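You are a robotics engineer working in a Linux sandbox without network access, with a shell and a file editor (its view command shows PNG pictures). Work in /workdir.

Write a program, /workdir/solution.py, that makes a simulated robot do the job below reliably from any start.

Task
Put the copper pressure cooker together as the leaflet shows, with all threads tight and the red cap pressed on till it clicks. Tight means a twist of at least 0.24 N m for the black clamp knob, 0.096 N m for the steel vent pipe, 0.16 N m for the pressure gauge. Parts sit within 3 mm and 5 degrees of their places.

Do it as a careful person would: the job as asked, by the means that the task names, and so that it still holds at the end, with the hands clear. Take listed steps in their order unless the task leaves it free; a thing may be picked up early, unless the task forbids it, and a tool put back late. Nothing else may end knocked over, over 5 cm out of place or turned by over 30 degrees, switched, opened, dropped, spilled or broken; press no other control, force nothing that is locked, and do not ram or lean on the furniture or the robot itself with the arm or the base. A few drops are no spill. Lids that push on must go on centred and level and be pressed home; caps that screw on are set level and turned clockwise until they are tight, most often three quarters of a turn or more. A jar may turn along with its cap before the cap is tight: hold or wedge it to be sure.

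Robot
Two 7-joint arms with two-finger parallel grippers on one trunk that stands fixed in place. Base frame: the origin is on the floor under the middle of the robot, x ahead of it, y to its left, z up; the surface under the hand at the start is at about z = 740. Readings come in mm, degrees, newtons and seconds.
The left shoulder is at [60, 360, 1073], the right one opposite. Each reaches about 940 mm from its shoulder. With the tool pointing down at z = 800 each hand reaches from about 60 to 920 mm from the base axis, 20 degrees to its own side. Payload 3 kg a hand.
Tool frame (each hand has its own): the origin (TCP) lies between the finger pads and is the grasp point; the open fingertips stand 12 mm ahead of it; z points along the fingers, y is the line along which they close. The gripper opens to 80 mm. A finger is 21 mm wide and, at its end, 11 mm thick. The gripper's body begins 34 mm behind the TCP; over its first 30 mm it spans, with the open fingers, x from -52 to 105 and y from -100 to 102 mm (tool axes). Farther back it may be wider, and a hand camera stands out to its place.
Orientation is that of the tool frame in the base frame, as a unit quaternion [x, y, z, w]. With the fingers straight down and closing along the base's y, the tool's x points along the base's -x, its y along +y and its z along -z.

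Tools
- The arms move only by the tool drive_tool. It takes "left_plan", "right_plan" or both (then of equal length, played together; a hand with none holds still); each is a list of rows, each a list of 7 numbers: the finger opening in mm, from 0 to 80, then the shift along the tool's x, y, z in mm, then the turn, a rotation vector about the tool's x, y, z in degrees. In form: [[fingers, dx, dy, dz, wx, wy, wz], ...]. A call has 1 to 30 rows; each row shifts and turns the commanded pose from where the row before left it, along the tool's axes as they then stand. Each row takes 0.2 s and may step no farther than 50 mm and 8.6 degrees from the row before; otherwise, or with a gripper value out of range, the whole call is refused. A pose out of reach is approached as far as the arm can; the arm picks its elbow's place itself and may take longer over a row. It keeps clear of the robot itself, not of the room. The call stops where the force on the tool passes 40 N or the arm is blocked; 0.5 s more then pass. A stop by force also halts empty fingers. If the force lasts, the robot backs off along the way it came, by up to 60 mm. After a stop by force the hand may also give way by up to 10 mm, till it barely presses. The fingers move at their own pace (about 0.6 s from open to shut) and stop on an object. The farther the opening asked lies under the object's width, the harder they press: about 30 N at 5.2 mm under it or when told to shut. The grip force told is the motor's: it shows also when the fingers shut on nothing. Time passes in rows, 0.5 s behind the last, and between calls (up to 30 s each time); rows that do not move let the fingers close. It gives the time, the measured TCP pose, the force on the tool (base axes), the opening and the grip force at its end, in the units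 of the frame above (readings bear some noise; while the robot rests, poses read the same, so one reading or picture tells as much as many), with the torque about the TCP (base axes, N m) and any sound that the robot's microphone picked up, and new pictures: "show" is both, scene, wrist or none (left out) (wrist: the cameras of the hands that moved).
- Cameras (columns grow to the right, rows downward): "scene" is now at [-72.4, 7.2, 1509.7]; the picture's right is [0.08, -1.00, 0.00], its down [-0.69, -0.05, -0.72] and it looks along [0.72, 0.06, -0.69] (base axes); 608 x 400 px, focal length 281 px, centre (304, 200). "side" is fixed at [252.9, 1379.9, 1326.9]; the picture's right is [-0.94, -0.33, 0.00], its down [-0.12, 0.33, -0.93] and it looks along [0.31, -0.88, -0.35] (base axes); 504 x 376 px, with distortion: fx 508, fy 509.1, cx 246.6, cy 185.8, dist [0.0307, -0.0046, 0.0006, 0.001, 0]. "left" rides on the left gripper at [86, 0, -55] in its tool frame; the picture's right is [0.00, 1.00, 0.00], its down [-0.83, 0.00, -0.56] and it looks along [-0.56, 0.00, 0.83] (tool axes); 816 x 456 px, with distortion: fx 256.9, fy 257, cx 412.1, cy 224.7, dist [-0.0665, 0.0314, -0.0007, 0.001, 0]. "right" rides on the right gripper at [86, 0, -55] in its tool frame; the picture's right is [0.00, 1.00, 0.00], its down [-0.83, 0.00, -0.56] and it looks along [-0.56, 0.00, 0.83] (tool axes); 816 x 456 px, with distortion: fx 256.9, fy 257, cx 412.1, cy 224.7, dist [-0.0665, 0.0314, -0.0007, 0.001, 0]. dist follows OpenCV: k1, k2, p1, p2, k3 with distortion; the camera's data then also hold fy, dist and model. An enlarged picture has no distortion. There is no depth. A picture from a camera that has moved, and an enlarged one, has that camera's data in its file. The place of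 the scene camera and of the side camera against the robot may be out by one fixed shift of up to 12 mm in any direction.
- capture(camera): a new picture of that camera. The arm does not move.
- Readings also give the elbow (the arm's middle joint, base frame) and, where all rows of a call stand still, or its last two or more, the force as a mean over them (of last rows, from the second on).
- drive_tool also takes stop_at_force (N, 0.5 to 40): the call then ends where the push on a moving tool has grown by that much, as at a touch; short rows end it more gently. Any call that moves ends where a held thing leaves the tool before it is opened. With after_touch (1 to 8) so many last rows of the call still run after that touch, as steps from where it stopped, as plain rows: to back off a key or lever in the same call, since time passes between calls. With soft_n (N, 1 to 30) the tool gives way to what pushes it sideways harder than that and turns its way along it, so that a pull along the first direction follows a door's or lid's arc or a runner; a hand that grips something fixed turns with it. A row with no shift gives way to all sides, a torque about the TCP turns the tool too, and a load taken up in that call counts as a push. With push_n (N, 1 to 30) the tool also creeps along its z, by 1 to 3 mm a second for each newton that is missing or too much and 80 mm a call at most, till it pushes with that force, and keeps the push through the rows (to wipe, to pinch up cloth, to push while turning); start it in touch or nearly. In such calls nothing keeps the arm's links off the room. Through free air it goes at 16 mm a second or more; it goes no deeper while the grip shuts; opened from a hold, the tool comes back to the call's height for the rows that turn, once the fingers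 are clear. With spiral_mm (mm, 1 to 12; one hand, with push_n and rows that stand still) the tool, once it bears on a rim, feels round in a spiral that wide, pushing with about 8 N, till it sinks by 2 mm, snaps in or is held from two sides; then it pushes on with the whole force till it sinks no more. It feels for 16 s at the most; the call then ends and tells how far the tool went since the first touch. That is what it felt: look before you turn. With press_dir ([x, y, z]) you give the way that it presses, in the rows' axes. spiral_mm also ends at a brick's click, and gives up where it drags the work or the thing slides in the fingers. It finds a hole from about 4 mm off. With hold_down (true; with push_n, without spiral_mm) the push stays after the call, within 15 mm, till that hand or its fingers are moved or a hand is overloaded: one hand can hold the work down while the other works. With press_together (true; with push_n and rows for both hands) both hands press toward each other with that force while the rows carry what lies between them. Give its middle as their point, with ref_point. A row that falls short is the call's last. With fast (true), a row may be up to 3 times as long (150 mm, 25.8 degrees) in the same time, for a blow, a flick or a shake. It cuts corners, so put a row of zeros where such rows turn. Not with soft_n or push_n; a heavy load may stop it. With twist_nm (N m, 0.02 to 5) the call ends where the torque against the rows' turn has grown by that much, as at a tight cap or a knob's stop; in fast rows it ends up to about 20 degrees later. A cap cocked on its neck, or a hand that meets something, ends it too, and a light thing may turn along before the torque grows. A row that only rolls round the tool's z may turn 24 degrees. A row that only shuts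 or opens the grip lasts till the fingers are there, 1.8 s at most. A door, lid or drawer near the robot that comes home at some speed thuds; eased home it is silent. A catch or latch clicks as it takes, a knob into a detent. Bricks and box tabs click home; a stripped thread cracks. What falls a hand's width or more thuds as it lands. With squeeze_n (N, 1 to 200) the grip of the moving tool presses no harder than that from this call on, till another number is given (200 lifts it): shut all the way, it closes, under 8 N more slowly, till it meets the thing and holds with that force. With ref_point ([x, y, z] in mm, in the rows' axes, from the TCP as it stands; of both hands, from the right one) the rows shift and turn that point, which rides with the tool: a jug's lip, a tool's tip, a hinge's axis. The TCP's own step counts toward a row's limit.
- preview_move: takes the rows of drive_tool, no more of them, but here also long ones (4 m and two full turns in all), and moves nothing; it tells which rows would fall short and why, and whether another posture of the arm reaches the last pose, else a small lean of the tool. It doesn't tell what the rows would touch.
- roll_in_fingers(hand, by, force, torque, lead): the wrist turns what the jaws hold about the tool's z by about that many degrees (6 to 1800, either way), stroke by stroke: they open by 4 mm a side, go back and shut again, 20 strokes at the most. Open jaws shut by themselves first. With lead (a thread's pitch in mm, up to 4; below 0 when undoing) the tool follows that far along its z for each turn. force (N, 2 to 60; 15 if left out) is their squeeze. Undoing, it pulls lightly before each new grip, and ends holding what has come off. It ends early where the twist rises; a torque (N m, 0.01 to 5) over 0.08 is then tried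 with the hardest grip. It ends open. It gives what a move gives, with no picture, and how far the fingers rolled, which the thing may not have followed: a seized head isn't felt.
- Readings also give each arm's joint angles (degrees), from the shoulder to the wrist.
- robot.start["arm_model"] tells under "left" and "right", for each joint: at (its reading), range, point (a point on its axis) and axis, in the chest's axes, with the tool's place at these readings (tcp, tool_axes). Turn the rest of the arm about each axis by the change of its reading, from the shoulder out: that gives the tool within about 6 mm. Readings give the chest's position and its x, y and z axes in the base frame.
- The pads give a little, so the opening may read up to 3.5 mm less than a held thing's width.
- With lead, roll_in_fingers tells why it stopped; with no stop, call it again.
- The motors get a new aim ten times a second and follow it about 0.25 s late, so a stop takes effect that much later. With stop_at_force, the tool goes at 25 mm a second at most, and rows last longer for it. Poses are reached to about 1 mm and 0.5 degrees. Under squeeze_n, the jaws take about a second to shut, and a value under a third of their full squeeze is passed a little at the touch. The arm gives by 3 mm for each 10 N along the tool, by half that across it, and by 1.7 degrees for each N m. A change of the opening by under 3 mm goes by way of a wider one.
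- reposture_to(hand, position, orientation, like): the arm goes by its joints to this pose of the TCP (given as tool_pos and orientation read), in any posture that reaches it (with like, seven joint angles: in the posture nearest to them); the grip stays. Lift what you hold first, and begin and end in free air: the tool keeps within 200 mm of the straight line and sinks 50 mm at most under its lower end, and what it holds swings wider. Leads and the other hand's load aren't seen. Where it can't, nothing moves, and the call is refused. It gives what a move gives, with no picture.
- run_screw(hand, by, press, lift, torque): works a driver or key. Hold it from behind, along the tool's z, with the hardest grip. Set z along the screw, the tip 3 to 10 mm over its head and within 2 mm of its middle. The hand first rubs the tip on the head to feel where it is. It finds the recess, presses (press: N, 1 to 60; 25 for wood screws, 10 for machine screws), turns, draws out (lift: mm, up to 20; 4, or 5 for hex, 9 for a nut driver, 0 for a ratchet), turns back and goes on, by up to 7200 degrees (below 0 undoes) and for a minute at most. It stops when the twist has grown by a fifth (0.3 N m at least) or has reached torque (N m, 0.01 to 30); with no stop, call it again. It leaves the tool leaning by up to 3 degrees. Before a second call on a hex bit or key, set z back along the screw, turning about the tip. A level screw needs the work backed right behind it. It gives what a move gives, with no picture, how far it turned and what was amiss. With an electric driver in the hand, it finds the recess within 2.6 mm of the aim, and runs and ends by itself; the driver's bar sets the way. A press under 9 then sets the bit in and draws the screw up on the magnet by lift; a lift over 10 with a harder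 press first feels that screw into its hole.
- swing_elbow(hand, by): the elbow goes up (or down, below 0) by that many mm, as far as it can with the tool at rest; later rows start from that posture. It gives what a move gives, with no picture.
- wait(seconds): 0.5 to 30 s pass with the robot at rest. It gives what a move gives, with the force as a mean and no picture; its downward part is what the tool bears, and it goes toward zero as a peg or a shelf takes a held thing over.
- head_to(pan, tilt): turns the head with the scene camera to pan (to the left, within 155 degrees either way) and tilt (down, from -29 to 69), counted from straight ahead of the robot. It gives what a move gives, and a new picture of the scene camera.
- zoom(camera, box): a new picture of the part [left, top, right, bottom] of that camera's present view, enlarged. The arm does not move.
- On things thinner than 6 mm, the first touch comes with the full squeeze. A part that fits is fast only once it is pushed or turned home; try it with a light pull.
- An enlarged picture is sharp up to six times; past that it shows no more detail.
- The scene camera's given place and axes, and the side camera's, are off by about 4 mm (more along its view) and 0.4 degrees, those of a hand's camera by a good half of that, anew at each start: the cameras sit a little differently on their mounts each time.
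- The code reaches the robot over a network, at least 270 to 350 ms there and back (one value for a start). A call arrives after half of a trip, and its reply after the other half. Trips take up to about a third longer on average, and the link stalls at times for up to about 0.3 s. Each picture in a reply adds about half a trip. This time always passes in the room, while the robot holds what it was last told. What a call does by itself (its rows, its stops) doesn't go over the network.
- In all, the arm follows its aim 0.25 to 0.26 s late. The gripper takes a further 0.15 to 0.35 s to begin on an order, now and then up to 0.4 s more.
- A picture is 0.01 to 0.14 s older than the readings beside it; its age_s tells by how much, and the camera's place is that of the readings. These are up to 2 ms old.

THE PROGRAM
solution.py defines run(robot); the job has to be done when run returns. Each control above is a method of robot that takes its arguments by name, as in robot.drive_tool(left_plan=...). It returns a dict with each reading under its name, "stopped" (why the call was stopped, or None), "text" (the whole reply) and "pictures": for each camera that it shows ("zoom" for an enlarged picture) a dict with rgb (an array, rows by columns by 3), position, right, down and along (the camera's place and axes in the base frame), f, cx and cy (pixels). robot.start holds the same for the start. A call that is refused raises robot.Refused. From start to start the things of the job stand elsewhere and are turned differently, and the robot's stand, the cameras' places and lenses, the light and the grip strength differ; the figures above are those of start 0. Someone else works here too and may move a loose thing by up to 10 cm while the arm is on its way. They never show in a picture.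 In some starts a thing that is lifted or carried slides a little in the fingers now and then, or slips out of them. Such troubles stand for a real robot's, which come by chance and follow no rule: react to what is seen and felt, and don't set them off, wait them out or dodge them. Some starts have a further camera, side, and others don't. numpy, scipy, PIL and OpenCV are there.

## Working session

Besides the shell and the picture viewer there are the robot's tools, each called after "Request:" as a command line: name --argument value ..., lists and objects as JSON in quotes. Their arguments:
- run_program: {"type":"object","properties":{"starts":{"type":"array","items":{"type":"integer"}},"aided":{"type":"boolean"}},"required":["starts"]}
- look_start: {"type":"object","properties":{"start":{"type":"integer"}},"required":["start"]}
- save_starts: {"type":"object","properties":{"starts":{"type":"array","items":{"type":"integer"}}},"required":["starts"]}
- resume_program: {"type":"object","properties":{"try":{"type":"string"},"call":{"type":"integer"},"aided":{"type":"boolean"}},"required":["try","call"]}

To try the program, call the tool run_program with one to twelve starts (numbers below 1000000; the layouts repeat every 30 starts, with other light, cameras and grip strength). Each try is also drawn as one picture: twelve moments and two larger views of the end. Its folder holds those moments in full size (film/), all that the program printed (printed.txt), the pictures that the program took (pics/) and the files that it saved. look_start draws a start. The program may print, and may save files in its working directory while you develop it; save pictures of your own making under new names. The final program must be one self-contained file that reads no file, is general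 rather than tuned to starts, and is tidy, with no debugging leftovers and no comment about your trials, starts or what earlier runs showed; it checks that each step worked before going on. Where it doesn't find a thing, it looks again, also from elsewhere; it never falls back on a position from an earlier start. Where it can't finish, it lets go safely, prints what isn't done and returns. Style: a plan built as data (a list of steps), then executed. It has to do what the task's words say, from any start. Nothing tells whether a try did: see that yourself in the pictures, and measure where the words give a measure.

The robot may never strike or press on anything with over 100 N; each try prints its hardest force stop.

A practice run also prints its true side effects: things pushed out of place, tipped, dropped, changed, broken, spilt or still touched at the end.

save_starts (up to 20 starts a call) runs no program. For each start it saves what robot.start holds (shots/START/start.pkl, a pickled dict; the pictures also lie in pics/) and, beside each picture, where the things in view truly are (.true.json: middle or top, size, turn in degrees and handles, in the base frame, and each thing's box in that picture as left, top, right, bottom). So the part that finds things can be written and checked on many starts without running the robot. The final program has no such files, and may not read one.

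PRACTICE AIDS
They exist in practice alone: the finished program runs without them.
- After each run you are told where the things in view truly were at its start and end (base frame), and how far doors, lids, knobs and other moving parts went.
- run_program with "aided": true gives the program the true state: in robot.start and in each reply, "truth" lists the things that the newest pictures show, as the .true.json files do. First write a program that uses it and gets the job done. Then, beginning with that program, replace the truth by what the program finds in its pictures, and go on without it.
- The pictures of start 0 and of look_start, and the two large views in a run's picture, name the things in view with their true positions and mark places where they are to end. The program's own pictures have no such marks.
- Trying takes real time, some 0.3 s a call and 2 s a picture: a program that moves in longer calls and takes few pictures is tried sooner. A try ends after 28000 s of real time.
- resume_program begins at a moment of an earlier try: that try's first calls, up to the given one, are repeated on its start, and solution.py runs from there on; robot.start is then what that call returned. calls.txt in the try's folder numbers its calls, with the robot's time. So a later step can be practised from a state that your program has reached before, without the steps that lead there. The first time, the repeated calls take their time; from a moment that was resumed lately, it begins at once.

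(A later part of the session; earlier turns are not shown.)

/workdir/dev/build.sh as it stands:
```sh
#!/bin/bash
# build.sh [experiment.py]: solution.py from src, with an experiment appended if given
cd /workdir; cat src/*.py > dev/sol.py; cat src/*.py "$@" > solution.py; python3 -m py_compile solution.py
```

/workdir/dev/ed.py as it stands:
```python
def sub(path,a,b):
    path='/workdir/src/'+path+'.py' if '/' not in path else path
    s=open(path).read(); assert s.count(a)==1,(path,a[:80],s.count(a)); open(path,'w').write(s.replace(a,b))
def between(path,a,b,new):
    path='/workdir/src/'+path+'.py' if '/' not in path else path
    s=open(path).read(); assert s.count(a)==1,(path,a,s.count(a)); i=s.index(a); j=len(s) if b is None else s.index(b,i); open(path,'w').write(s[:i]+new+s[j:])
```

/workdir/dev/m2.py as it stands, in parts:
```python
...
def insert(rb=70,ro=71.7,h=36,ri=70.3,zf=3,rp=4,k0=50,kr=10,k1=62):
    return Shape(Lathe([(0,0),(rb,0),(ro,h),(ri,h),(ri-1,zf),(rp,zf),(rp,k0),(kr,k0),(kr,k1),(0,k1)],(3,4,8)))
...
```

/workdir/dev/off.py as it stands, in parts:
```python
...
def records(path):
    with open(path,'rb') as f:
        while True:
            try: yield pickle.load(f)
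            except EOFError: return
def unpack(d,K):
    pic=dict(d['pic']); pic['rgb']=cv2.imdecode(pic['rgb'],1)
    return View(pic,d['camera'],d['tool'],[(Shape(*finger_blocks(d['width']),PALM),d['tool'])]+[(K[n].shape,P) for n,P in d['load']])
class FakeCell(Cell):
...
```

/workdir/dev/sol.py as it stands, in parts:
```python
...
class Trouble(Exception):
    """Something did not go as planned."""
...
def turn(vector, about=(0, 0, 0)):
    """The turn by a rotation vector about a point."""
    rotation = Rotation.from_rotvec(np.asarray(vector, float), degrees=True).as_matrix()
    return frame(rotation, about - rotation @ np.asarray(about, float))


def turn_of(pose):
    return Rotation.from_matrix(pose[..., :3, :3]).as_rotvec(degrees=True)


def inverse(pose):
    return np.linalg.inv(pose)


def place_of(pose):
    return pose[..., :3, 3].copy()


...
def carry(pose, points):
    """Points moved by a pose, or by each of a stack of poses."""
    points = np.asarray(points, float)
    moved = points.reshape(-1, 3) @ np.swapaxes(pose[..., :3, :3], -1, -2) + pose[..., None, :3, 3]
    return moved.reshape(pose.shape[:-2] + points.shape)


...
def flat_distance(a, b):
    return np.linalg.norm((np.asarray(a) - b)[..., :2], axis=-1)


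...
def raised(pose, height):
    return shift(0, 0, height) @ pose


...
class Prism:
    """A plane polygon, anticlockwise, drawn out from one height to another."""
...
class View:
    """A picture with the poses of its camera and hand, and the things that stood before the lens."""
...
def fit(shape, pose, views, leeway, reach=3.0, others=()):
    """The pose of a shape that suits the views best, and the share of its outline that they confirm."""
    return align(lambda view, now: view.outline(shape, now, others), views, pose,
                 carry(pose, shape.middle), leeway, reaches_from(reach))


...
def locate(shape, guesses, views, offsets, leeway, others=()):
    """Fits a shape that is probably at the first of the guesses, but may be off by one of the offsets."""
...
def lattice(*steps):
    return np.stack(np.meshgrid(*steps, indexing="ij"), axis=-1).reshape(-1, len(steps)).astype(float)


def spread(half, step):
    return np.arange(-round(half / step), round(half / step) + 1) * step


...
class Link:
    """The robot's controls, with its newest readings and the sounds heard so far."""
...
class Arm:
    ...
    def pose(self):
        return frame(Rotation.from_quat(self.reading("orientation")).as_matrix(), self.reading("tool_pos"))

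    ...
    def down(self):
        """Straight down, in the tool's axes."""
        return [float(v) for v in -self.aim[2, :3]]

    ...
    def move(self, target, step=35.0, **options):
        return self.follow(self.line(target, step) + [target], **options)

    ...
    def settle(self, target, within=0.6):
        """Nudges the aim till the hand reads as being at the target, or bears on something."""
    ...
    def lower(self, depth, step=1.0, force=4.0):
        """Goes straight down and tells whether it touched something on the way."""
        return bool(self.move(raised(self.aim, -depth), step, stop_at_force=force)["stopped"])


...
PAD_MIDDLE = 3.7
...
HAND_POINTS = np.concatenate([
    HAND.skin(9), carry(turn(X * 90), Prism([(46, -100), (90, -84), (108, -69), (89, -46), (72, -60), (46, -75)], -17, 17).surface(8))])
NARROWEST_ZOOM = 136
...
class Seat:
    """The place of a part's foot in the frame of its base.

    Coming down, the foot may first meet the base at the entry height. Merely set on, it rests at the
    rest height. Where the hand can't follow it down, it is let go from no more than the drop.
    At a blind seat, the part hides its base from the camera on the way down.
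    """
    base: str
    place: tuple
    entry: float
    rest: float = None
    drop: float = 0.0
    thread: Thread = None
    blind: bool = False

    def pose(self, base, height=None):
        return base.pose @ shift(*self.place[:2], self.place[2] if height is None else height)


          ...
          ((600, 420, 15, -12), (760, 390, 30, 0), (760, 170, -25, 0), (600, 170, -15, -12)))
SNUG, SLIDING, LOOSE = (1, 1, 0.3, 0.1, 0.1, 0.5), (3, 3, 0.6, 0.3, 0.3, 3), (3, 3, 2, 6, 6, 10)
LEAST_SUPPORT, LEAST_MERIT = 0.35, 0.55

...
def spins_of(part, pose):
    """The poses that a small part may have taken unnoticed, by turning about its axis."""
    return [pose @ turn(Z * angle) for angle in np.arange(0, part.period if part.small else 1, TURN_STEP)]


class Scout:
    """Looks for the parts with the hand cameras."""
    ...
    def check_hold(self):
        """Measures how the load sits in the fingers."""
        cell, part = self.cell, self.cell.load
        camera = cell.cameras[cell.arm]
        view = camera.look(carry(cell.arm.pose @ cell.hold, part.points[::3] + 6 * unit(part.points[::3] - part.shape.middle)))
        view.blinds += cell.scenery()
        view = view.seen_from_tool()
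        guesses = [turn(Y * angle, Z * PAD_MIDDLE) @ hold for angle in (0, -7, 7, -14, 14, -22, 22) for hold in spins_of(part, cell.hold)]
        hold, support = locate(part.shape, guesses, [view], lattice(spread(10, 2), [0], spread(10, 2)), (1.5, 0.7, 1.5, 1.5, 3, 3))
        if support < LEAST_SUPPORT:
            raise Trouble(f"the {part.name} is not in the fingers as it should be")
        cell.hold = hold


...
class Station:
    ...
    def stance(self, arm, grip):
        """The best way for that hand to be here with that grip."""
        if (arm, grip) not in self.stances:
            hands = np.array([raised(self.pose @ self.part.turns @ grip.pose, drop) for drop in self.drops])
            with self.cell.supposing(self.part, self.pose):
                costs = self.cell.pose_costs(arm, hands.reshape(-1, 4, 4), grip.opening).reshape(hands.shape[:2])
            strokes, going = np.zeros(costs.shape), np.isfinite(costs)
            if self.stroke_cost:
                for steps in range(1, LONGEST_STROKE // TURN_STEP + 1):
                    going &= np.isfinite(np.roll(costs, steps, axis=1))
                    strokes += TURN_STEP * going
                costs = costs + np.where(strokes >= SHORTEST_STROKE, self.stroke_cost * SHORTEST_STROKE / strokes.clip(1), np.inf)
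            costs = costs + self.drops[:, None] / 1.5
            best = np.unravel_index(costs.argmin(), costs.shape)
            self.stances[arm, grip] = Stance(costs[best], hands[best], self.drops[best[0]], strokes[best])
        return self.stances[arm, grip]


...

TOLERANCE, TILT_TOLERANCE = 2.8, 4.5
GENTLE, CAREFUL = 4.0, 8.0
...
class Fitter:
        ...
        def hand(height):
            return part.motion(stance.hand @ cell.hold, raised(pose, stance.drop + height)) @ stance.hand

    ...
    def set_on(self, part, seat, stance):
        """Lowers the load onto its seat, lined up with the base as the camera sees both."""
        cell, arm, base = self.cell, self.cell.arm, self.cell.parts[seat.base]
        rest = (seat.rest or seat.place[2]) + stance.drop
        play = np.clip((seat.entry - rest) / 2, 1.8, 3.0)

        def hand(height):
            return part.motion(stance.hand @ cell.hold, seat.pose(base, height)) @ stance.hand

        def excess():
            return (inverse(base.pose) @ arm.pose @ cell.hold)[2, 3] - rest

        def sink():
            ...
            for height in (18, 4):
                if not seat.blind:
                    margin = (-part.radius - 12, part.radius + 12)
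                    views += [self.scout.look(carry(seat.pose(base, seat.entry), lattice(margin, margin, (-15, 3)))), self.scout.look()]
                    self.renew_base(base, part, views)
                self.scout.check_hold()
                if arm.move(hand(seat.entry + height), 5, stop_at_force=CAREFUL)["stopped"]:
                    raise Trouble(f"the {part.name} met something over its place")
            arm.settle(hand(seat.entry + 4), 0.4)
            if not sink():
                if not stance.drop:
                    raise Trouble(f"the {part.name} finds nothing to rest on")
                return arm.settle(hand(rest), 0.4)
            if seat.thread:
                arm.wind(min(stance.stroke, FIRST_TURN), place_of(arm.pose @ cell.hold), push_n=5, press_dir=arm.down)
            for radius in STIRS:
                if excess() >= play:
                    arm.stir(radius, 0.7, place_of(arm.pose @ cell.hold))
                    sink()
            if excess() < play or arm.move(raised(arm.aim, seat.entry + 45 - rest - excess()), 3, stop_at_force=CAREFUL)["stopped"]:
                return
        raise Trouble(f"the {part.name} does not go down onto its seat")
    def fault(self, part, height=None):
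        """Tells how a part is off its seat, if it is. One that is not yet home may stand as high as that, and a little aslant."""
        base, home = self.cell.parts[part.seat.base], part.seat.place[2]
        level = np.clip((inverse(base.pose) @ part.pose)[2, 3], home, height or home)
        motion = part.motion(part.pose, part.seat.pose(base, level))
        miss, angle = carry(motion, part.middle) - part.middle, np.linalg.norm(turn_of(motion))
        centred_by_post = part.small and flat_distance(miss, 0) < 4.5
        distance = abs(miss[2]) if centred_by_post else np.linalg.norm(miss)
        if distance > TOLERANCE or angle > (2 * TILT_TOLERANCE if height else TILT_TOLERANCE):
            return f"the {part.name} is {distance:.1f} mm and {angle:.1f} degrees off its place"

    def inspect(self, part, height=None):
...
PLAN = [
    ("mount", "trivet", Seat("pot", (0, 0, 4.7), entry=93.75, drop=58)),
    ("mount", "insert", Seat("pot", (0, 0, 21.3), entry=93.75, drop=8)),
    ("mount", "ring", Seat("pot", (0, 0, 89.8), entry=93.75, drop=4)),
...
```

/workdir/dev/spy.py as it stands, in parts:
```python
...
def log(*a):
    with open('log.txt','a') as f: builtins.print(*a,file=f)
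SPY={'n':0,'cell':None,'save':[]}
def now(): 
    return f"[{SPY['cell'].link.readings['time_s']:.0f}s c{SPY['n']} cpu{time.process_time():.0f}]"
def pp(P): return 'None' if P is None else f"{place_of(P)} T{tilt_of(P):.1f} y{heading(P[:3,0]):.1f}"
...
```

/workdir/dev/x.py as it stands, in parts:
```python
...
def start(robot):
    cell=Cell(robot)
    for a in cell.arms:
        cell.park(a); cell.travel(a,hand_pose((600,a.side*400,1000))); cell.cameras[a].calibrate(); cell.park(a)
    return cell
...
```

```bash
cd /workdir && python3 - <<'E'
import re,glob,numpy as np
for f in sorted(glob.glob('runs/02[579]_start*/log.txt')):
    prev=None;k=0
    for l in open(f):
        if 'MOUNT' in l or ' move ' in l: k=0; prev=l.strip()[-60:] if ' move ' in l else prev
        m=re.search(r'hold (.*?)  d\[(.*?)\] r\[(.*?)\] s([\d.]+)(.*)',l)
        if m:
            k+=1; d=np.array(m[2].split(),float); r=np.array(m[3].split(),float)
            if np.linalg.norm(d)>1.6 or np.linalg.norm(r)>3.5: print(f.split('/')[1][:12],m[1],'#',k,d,r,m[4],m[5],'|',prev.split('move')[-1][:32])
E
```

```text
027_start17 gauge # 2 [2.  0.1 7.4] [-0.1 -0.6  0.3] 0.70  w36.0 |  gauge r39/35s60(7) w37.9 at [78
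027_start2 trivet # 1 [-1.  -0.3 -0.7] [  0.1 -13.2   0.1] 0.63  w1.8 |  trivet l35/35(8) w3.5 at [810. 
027_start2 trivet # 1 [-2.7 -0.3  3.3] [ 0.1 -1.9  0. ] 0.83  w2.1 |  trivet l0/0d36(31) w3.5 at [775
027_start2 trivet # 2 [-1.5  0.   3.7] [ 0.1  2.9 -0. ] 0.65  w2.1 |  trivet l0/0d36(31) w3.5 at [775
027_start2 insert # 2 [2.4 0.  3.7] [-0.1 -0.3  0.2] 0.71  w19.3 |  insert r35/35(4) w19.7 at [ 798
027_start2 lid # 2 [-0.1 -0.   5.4] [ 0.1 -0.4 -0.2] 0.65  w31.2 |  lid r0/0(1) w31.4 at [775.6 -31
027_start2 second knob # 2 [-0.5 -0.3  3.3] [ 0.   8.9 -0.4] 0.72  w35.0 | ove second knob l25/25s45(7) w35
027_start5 trivet # 1 [ 0.7  0.8 -1.2] [-0.1 -0.1 -0. ] 0.79  w2.3 |  trivet l16/16d46(38) w3.5 at [7
027_start5 second knob # 1 [1.9 0.1 1.1] [-21.2   8.4 -41.9] 0.61  w34.1 | ove second knob l25/25s45(7) w35
029_start13 first knob # 1 [ 1.6  0.6 -0.9] [0.  1.1 0. ] 0.89  w35.0 |  first knob l8/0(0) w35.8 at [ 5
029_start16 ring # 1 [-1.6  0.2 -0.1] [-0.2 -0.2 -0. ] 0.74  w8.3 |  ring l0/0d2(2) w9 at [775.6 -31
029_start37 insert # 2 [ 2.9 -0.1  5.9] [-0.1  0.1  0.2] 0.65  w18.9 |  insert r25/25(8) w19.7 at [774.
029_start37 insert # 3 [ 3.1 -0.   6.4] [ 0.   0.1 -0. ] 0.64  w18.5 |  insert r25/25(8) w19.7 at [774.
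029_start37 second knob # 1 [ 1.4  0.3 -1.2] [ 0.   0.1 -0.2] 0.88  w34.0 | ve second knob l25/25s45(10) w35
029_start37 second knob # 2 [-2.8  0.2  7.9] [-0.9  0.2 -0.1] 0.59  w34.0 | ve second knob l25/25s45(10) w35
029_start37 second knob # 3 [ 4.4 -0.3 -4.2] [ -5.3  -0.6 -12.1] 0.75  w34.0 | ve second knob l25/25s45(10) w35
029_start8 ring # 2 [0.1 0.3 7. ] [-2.4 -0.5 -0.1] 0.88  w7.5 |  ring l0/0d2(2) w9 at [740.3 146
029_start8 lid # 2 [1.5 0.  6.8] [ 1.  -1.   3.2] 0.74  w31.2 |  lid l16/16(3) w31.4 at [740.2 1
```

```bash
cd /workdir && awk '/MOUNT second knob/,/SCREW second/' runs/029_start37/log.txt | cut -c1-230; ls runs/029_start37/*hold_second*; python3 - <<'E'
import cv2,glob,numpy as np
fs=sorted(glob.glob('/workdir/runs/029_start37/*hold_second*'))
ims=[cv2.resize(cv2.imread(f),(544,304)) for f in fs]
cv2.imwrite('/workdir/v/h37.jpg',np.hstack(ims))
E
```

```text
[736s c313 cpu199] MOUNT second knob
[736s c313 cpu224]   move second knob l25/25s45(10) w35.8 at [ 776.1 -140.7  854. ]
[768s c315 cpu225]   track second knob [743.4 273.8 740.9] T0.2 y9.1 d[-0.4  0.4  0.4] r[0.1 0.2 0.6] s0.73
[773s c317 cpu225]   track second knob [744.2 273.3 740. ] T1.1 y9.3 d[ 0.5 -0.3 -0.7] r[-0.3 -1.   0.2] s0.71
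[780s c319 cpu226]   lower 12.0 touch=False F[0.3 1.  0.4] [742.7 274.8 759.7]
[784s c322 cpu226]   hold second knob  d[ 1.4  0.3 -1.2] r[ 0.   0.1 -0.2] s0.88 w34.0
[791s c325 cpu228]   track lid [776.8 -29.6 834. ] T0.1 y-90.4 d[-0.7 -0.4 -0.1] r[-0.3 -0.1 -0. ] s0.68
[791s c326 cpu229]   hold second knob  d[-2.8  0.2  7.9] r[-0.9  0.2 -0.1] s0.59 w34.0
[796s c329 cpu230]   track lid [776.8 -29.6 833.9] T0.2 y-90.4 d[-0.   0.1 -0.1] r[-0.1 -0.1 -0. ] s0.69
[796s c330 cpu231]   hold second knob  d[ 4.4 -0.3 -4.2] r[ -5.3  -0.6 -12.1] s0.75 w34.0
[805s c333 cpu231]   lower 16.7 touch=True F[-1.2  0.4  0.5] load [ 775.  -140.4  859.1] T0.1 y44.1
[807s c334 cpu231]   wind 45 T0.011 F[ 0.1  0.8 -0.4] w34.0 gf31.5 off[ 1.1  0.3 17.2]
[807s c334 cpu231]   set_on [109.6   0.8 113.2] T0.1 y89.5 F [ 0.1  0.8 -0.4]  
[818s c338 cpu232]    ! swing_elbow ['right hand out of reach, approached as far as the arm can: row 1']
[827s c344 cpu233]   track lid [777.4 -30.2 833.4] T0.2 y-90.3 d[ 0.6 -0.7 -0.5] r[0.1 0.2 0.1] s0.72
[827s c344 cpu236]   track second knob [ 777.2 -141.4  852. ] T1.4 y-15.9 d[ 1.1 -0.2 -1.6] r[  0.9  -1.  -15.2] s0.66
[827s c344 cpu236]   INSPECTED second knob [-0.   0.2 -1.3] [-0.1  0.1 -0. ]  TRUE second knob [777.0, -142.0, 862.0] y164.0 T0 err[-0.1  0.4 -0.7]  TRUE pot [776.0, -32.0, 800.0] y-90.0 T0 err[ 0.8  0.2 -0.1]
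[827s c344 cpu236] SCREW second knob
runs/029_start37/d0322_hold_second_knob.jpg
runs/029_start37/d0326_hold_second_knob.jpg
runs/029_start37/d0330_hold_second_knob.jpg
```

View /workdir/v/h37.jpg

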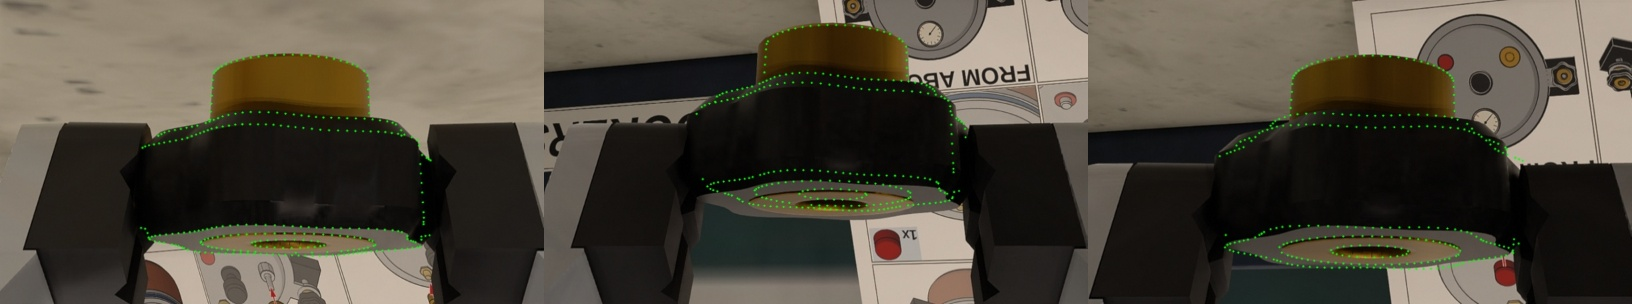

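```bash
cd /workdir && cat dev/off.py dev/rid.py; ls dev; du -sh runs; df -h . | tail -1; free -m
```

```text
import sys,time,glob; sys.path.insert(0,'/workdir/dev')
from data import *
def records(path):
    with open(path,'rb') as f:
        while True:
            try: yield pickle.load(f)
            except EOFError: return
def unpack(d,K):
    pic=dict(d['pic']); pic['rgb']=cv2.imdecode(pic['rgb'],1)
    return View(pic,d['camera'],d['tool'],[(Shape(*finger_blocks(d['width']),PALM),d['tool'])]+[(K[n].shape,P) for n,P in d['load']])
class FakeCell(Cell):
    def __init__(s,poses):
        s.parts=kit(); s.load=None
        for n,P in poses.items(): s.parts[n].pose=P
def pp(P): return 'None' if P is None else f"{place_of(P).round(1)} T{tilt_of(P):.1f} h{heading(axis_of(P)):.0f}"
def overlay(views,things,others=()):
    ims=[]
    for v in views:
        im=np.ascontiguousarray(v.rgb.copy())
        for sh,P in things: dots(im,v.project(v.outline(sh,P,others)[0]))
        ims.append(im)
    return ims
def replay_id(r):
    c=FakeCell(r['poses']); sus=[c.parts[n] for n in r['suspects']]
    for p in sus: p.pose=None
    V=[unpack(d,c.parts) for d in r['views']]; sc=Scout(c); sc.look_round=lambda *a,**k:V
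    t=time.process_time(); sc.identify(r['place'],sus); f=[p for p in sus if p.pose is not None]
    return c,V,(f[0] if f else None),time.process_time()-t
def picmap(run):
    calls=[l.split() for l in open(f'/workdir/runs/{run}/calls.txt')]
    cs=[int(c[0]) for c in calls if c[-1] in('zoom','capture')]
    fs=sorted((f for f in glob.glob(f'/workdir/runs/{run}/pics/*.json') if not f.split('/')[-1].startswith('000') and 'true' not in f),key=lambda f:int(f.split('/')[-1].split('_')[0]))
    assert len(cs)==len(fs),(len(cs),len(fs))
    return dict(zip(cs,fs))
# replay all identify records of a run set against the truth of the layout
import sys; sys.path.insert(0,'/workdir/dev')
from off import *
import json,re
for f in sys.argv[1:]:
    n=int(re.search(r'start(\d+)',f)[1]); T=json.load(open(f'/workdir/shots/{n%30}/pics/000_scene.true.json'))['things']; out=[]
    for r in records(f+'/views.pkl'):
        if r['tag']!='identify' or r['n']>75: continue
        c,V,p,t=replay_id(r)
        if p is None: out.append('-'); continue
        m=carry(p.pose,p.shape.middle*Z); t0=min(T,key=lambda t:np.linalg.norm(np.array(t['centre'])-m))
        s=fit(p.shape,p.pose,V,[.05]*6,.7,c.scenery([p]))[1]
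        out.append(f"{p.name.split()[-1]}{'' if p.name.split()[-1] in t0['name'] else '!!'}:{np.linalg.norm(m-t0['centre']):.1f},T{tilt_of(p.pose):.0f}/{t0['tilt']:.0f},s{s:.2f}")
    print(n,' '.join(out),flush=True)
big6.pkl
build.sh
cal0.py
cal1.py
cal2.py
cal3.py
data.py
e1.py
e10.py
e11.py
e12.py
e13.py
e14.py
e15.py
e2.py
e3.py
e4.py
e5.py
e6.py
e7.py
e8.py
e9.py
ed.py
fing.py
fing2.py
flines.pkl
fpts.pkl
lib0.py
lm.py
m1.py
m2.py
m3.py
meas.py
mock.py
mont.py
mounts.pkl
off.py
p1.py
p2.py
p3.py
p4.py
p5.py
p6.py
pr.sh
r1.py
rid.py
sol.py
spy.py
t1.py
t2.py
t3.py
tmp1.py
touch.py
tune.py
util.py
x.py
x_rim.py
2.0G	runs
/dev/vda        252G  3.5G   78G   5% /
               total        used        free      shared  buff/cache   available
Mem:            3991         356        3528          13         346        3634
Swap:              0           0           0
```

```bash
cd /workdir/dev && cp sol.py sol_029.py && python3 - <<'E'
from ed import *
sub('e_camera',"Prism([(46, -100), (90, -84), (108, -69), (89, -46), (72, -60), (46, -75)], -17, 17)","Prism([(46, -100), (90, -84), (108, -69), (89, -46), (46, -50)], -17, 17)")
between('i_scout','        guesses = [turn(Y * angle, Z * PAD_MIDDLE)','        if support < LEAST_SUPPORT:\n            raise Trouble(f"the {part.name} is not in the fingers',
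'''        guesses = [turn(Y * angle, Z * PAD_MIDDLE) @ hold for angle in (0, -7, 7, -14, 14, -22, 22) for hold in spins_of(part, cell.hold)]
        slid, shifted = (locate(part.shape, guesses, [view], offsets, IN_FINGERS)
                         for offsets in (np.outer(np.arange(-2, 13), cell.arm.down), lattice(spread(10, 2), [0], spread(10, 2))))
        hold, support = shifted if shifted[1] > slid[1] + 0.06 else slid
''')
sub('i_scout',"SNUG, SLIDING, LOOSE = (1, 1, 0.3, 0.1, 0.1, 0.5), (3, 3, 0.6, 0.3, 0.3, 3), (3, 3, 2, 6, 6, 10)\n","SNUG, SLIDING = (1, 1, 0.3, 0.1, 0.1, 0.5), (3, 3, 0.6, 0.3, 0.3, 3)\nLOOSE, IN_FINGERS = (3, 3, 2, 6, 6, 10), (1.5, 0.7, 1.5, 1.5, 3, 3)\n")
E
cat > rhold.py <<'E'
# replay hold checks: rhold.py RUNDIRS ; prints those that differ from the logged result or have low support
import sys; sys.path.insert(0,'/workdir/dev')
from off import *
import types
np.set_printoptions(precision=1,suppress=True)
for f in sys.argv[1:]:
    n=0;t=time.process_time();sup=[]
    for r in records(f+'/views.pkl'):
        if r['tag']!='hold': continue
        c=FakeCell(r['poses']); part=c.parts[r['name']]; d=r['views'][0]; v=unpack(d,c.parts)
        potT=[P for nm,P in d['load'] if nm=='pot'][0]; tool=c.parts['pot'].pose@inverse(potT)
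        vw=View(v.picture,tool@v.camera,tool,[(s,tool@P) for s,P in v.blinds[:1]])
        c.load,c.hold=part,r['guess']; A=type('A',(),{})(); A.pose=tool; A.down=list(-tool[2,:3]); c.arm=A
        c.cameras={A:types.SimpleNamespace(look=lambda p:vw)}
        try: Scout(c).check_hold()
        except Trouble as e: print(f,r['n'],e); continue
        m=part.shape.middle; dd=carry(c.hold,m)-carry(r['res'],m); rr=turn_of(c.hold@inverse(r['res']))
        s=[fit(part.shape,P,[v],[.05]*6,.7)[1] for P in (r['res'],c.hold)]; sup.append(s[1])
        if np.linalg.norm(dd)>0.7 or s[1]<0.55: print(f.split('/')[-1],r['n'],r['name'],'new-old',dd,rr,'new-guess',carry(c.hold,m)-carry(r['guess'],m),'s %.2f>%.2f'%tuple(s),flush=True)
    print(f.split('/')[-1],len(sup),'median %.2f'%np.median(sup),'%.0fs'%(time.process_time()-t),flush=True)
E
./build.sh dev/spy.py; cd /workdir; (python3 dev/rhold.py runs/029_start{37,8,9,10,11} > /tmp/h1.txt 2>&1 & python3 dev/rhold.py runs/029_start{12,13,14,15,16} runs/027_start{2,5} > /tmp/h2.txt 2>&1; wait); cat /tmp/h1.txt /tmp/h2.txt
```

```text
029_start37 326 second knob new-old [ 4.5 -0.4 -4.3] [ -5.   -0.4 -10.9] new-guess [ 1.7 -0.1  3.6] s 0.59>0.75
029_start37 30 median 0.84 28s
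029_start8 32 median 0.84 26s
029_start9 30 median 0.84 23s
029_start10 30 median 0.85 20s
029_start11 30 median 0.82 22s
029_start12 30 median 0.85 27s
029_start13 34 median 0.86 27s
029_start14 32 median 0.85 24s
029_start15 62 trivet new-old [ 0. -0.  0.] [0. 0. 0.] new-guess [-0.8  0.1 -0.6] s 0.47>0.47
029_start15 30 median 0.82 22s
029_start16 30 median 0.83 21s
numpy/_core/fromnumeric.py:3860: RuntimeWarning: Mean of empty slice.
  return _methods._mean(a, axis=axis, dtype=dtype,
numpy/_core/_methods.py:144: RuntimeWarning: invalid value encountered in scalar divide
  ret = ret.dtype.type(ret / rcount)
027_start2 0 median nan 0s
027_start5 0 median nan 0s
```

```bash
cd /workdir/dev && python3 - <<'E'
from ed import *
sub('f_parts','''    At a blind seat, the part hides its base from the camera on the way down.
''','''    At a blind seat, the part hides its base from the camera on the way down. A roomy one does not centre it.
''')
sub('f_parts','''    blind: bool = False
''','''    blind: bool = False
    roomy: bool = False
''')
sub('l_plan','entry=93.75, drop=58))','entry=93.75, drop=58, roomy=True))')
sub('l_plan','entry=93.75, drop=8))','entry=93.75, drop=8, roomy=True))')
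sub('j_planner','costs = costs + self.drops[:, None] / 1.5','costs = costs + self.drops[:, None] * (0.67 + flat_distance(place_of(grip.pose), 0) / 150)')
sub('k_fitter','TOLERANCE, TILT_TOLERANCE = 2.8, 4.5','TOLERANCE, TILT_TOLERANCE = 2.4, 4.5')
sub('k_fitter','''        centred_by_post = part.small and flat_distance(miss, 0) < 4.5
        distance = abs(miss[2]) if centred_by_post else np.linalg.norm(miss)
        if distance > TOLERANCE or angle > (2 * TILT_TOLERANCE if height else TILT_TOLERANCE):
            return f"the {part.name} is {distance:.1f} mm and {angle:.1f} degrees off its place"
''','''        off_centre = flat_distance(miss, 0) > (TOLERANCE if part.seat.roomy else 4.5)
        if off_centre or abs(miss[2]) > 2.8 or angle > (2 * TILT_TOLERANCE if height else TILT_TOLERANCE):
            return f"the {part.name} is {np.linalg.norm(miss):.1f} mm and {angle:.1f} degrees off its place"
''')
sub('k_fitter','play = np.clip((seat.entry - rest) / 2, 1.8, 3.0)','play = np.clip((seat.entry - rest) / 2, 1.8, 3.0 + stance.drop / 6)')
sub('k_fitter','''            arm.settle(hand(seat.entry + 4), 0.4)
''','''            arm.settle(hand(seat.entry + 4), 0.4)
            if seat.roomy:
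                touched = arm.lower(excess() - 4, 2, GENTLE)
                arm.move(raised(arm.aim, 3 * touched))
                arm.settle(hand(rest + excess()), 0.4)
''')
E
grep -n "TOLERANCE" ../src/*.py
```

```text
../src/k_fitter.py:7:TOLERANCE, TILT_TOLERANCE = 2.4, 4.5
../src/k_fitter.py:167:        off_centre = flat_distance(miss, 0) > (TOLERANCE if part.seat.roomy else 4.5)
../src/k_fitter.py:168:        if off_centre or abs(miss[2]) > 2.8 or angle > (2 * TILT_TOLERANCE if height else TILT_TOLERANCE):
```

```bash
cd /workdir/dev && python3 - <<'E'
from ed import *
sub('k_fitter','''                touched = arm.lower(excess() - 4, 2, GENTLE)
                arm.move(raised(arm.aim, 3 * touched))
''','''                if arm.lower(excess() - 4, 2, GENTLE):
                    arm.move(raised(arm.aim, 3))
''')
sub('k_fitter','TOLERANCE, TILT_TOLERANCE = 2.4, 4.5','OFF_CENTRE, OFF_POST, OFF_HEIGHT, OFF_ANGLE = 2.4, 4.5, 2.8, 4.5')
sub('k_fitter','''(TOLERANCE if part.seat.roomy else 4.5)
        if off_centre or abs(miss[2]) > 2.8 or angle > (2 * TILT_TOLERANCE if height else TILT_TOLERANCE):''','''(OFF_CENTRE if part.seat.roomy else OFF_POST)
        if off_centre or abs(miss[2]) > OFF_HEIGHT or angle > (2 * OFF_ANGLE if height else OFF_ANGLE):''')
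E
cat > drop.py <<'E'

# ---- dev: forced slip-outs, to practise the recovery
import re as _re
_rng=np.random.default_rng(int(_re.search(r'start(\d+)',os.getcwd())[1]) if 'start' in os.getcwd() else None)
_P={'trivet':.15,'insert':.2,'ring':.3,'lid':.3}
_DROPS={n:(_rng.uniform(5,480) if _rng.random()<_P.get(n,.5) else None) for n in ('trivet','insert','ring','lid','first knob','second knob','vent pipe','cap','gauge','weight')}
log('cwd',os.getcwd(),'DROPS',_DROPS)
_lc=Link.call
def _dropping(self,control,**k):
    c=SPY['cell']
    if control=='drive_tool' and c is not None and getattr(c,'load',None) is not None and _DROPS.get(c.load.name) is not None and 'push_n' not in k:
        key=c.arm.name+'_plan'; rows=k.get(key)
        if rows and rows[0][0]==0:
            done=np.cumsum([np.linalg.norm(r[1:4]) for r in rows])
            if done[-1]>_DROPS[c.load.name]:
                i=int(np.argmax(done>_DROPS[c.load.name])); _DROPS[c.load.name]=None; w=min(c.arm.width+14,80)
                rows=rows[:i]+[[w]+[v*.5 for v in r[1:]] for r in rows[i:i+2]]+[[w,0,0,0,0,0,0]]*3+[[0]*7]*4
                r=_lc(self,control,**{key:rows[:30]}); log(now(),'  FORCED DROP',c.load.name,pp(c.arm.pose@c.hold))
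                r=dict(r); r['stopped']='the held thing left the tool'; return r
            _DROPS[c.load.name]-=done[-1]
    return _lc(self,control,**k)
Link.call=_dropping
E
./build.sh dev/spy.py dev/drop.py; cd /workdir; (python3 dev/mock.py 0 2 7 18 > /tmp/m1.txt 2>&1 & python3 dev/mock.py 11 14 16 19 > /tmp/m2.txt 2>&1; wait); cat /tmp/m1.txt /tmp/m2.txt
```

```text
0 [740. 146.] 84s |tri l0/0d36(29) |ins r35/35(5) >[690. -72.]T0 l0/0(0) |rin l0/0d2(3) |lid r25/25(4) |fir l0/0s165(1) Sl0s240(3) |sec l0/0s165(1) Sl0s240(4) |ven l0/0s105(4) Sl0s105(7) |cap l0/0(1) Pl0(0) |gau l0/0s165(1) Sl0s240(4) |wei l8/8(1)
2 [776. -31.] 117s |tri l25/25(7) >[798. 492.]T0 l8/8d40(36) |ins r35/35(5) >[ 810. -492.]T0 r0/0(0) |rin l0/0d2(4) |lid r8/8(2) |fir l0/0s165(1) Sl0s240(4) |sec l25/25s45(11) Sr0s240(4) |ven l0/0s105(2) Sl0s105(7) |cap r0/0(1) Pr0(0) |gau r16/16s60(5) Sr35s120(11) |wei r1/25(4)
7 [776. -31.] 124s |tri l25/25(7) >[810. 468.]T0 l8/8d40(36) |ins r25/25d4(11) |rin l0/0d2(4) |lid r8/8(2) |fir l0/0s165(1) Sl0s240(4) |sec l25/25s45(11) Sr0s240(4) |ven l0/0s105(2) Sl0s105(7) |cap r0/0(1) Pr0(0) |gau r16/16s60(5) Sr35s120(11) |wei l0/0(0)
18 [740. 146.] 93s |tri l0/0d36(25) |ins r35/35(6) >[690. -60.]T0 l0/0(0) |rin l0/0d2(3) |lid l16/16(3) |fir l0/0s165(1) Sl0s240(3) |sec l0/0s165(1) Sl0s240(4) |ven l0/0s105(4) Sl0s105(7) |cap l8/8(3) Pl0(0) |gau l0/0s165(1) Sl0s240(4) |wei l14/8(1)
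11 [740.  75.] 90s |tri l0/0(4) >[798. 504.]T0 l0/0d36(25) |ins r25/25d4(7) |rin l0/0d2(3) |lid r8/8(2) |fir l0/0s165(1) Sl0s240(4) |sec l0/0s165(2) Sl0s240(4) |ven l0/0s105(2) Sl0s105(7) |cap l0/0(0) Pl0(0) |gau l8/8s165(2) Sl0s240(5) |wei l0/0(0)
14 [776.  40.] 85s |tri l0/0(5) >[798. 516.]T0 l0/0d36(25) |ins r45/45(11) >[ 822. -168.]T0 r16/16(2) |rin l0/0d2(3) |lid r16/16(3) |fir l0/0s165(1) Sl0s240(4) |sec l16/16s60(5) Sr0s240(4) |ven l0/0s105(2) Sl0s105(7) |cap r0/0(1) Pr0(0) |gau l16/16s60(5) Sl25s105(11) |wei l8/8(1)
16 [776. -31.] 91s |tri l16/16d46(48) |ins r35/35(5) >[ 810. -492.]T0 r0/0(0) |rin l0/0d2(4) |lid r8/8(2) |fir l0/0s165(1) Sl0s240(4) |sec r16/16s180(3) Sr0s240(4) |ven l0/0s105(2) Sl0s105(7) |cap r0/0(1) Pr0(0) |gau r16/16s60(5) Sr35s120(11) |wei l0/0(0)
19 [740.   4.] 100s |tri l0/0d36(34) |ins r16/16(7) |rin l0/0d2(3) |lid r0/0(1) |fir l0/0s165(1) Sl0s240(4) |sec r0/0s165(1) Sr0s240(4) |ven l0/0s105(2) Sl0s105(7) |cap r0/0(1) Pr0(0) |gau r16/16s105(3) Sr25s135(9) |wei r0/0(0)
```

```bash
cd /workdir/dev && python3 - <<'E'
from ed import *
sub('e_camera',"(108, -69), (89, -46), (46, -50)]","(108, -69), (89, -47), (80, -51), (46, -51)]")
E
./build.sh dev/spy.py dev/drop.py
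```

```text
(no output)
```

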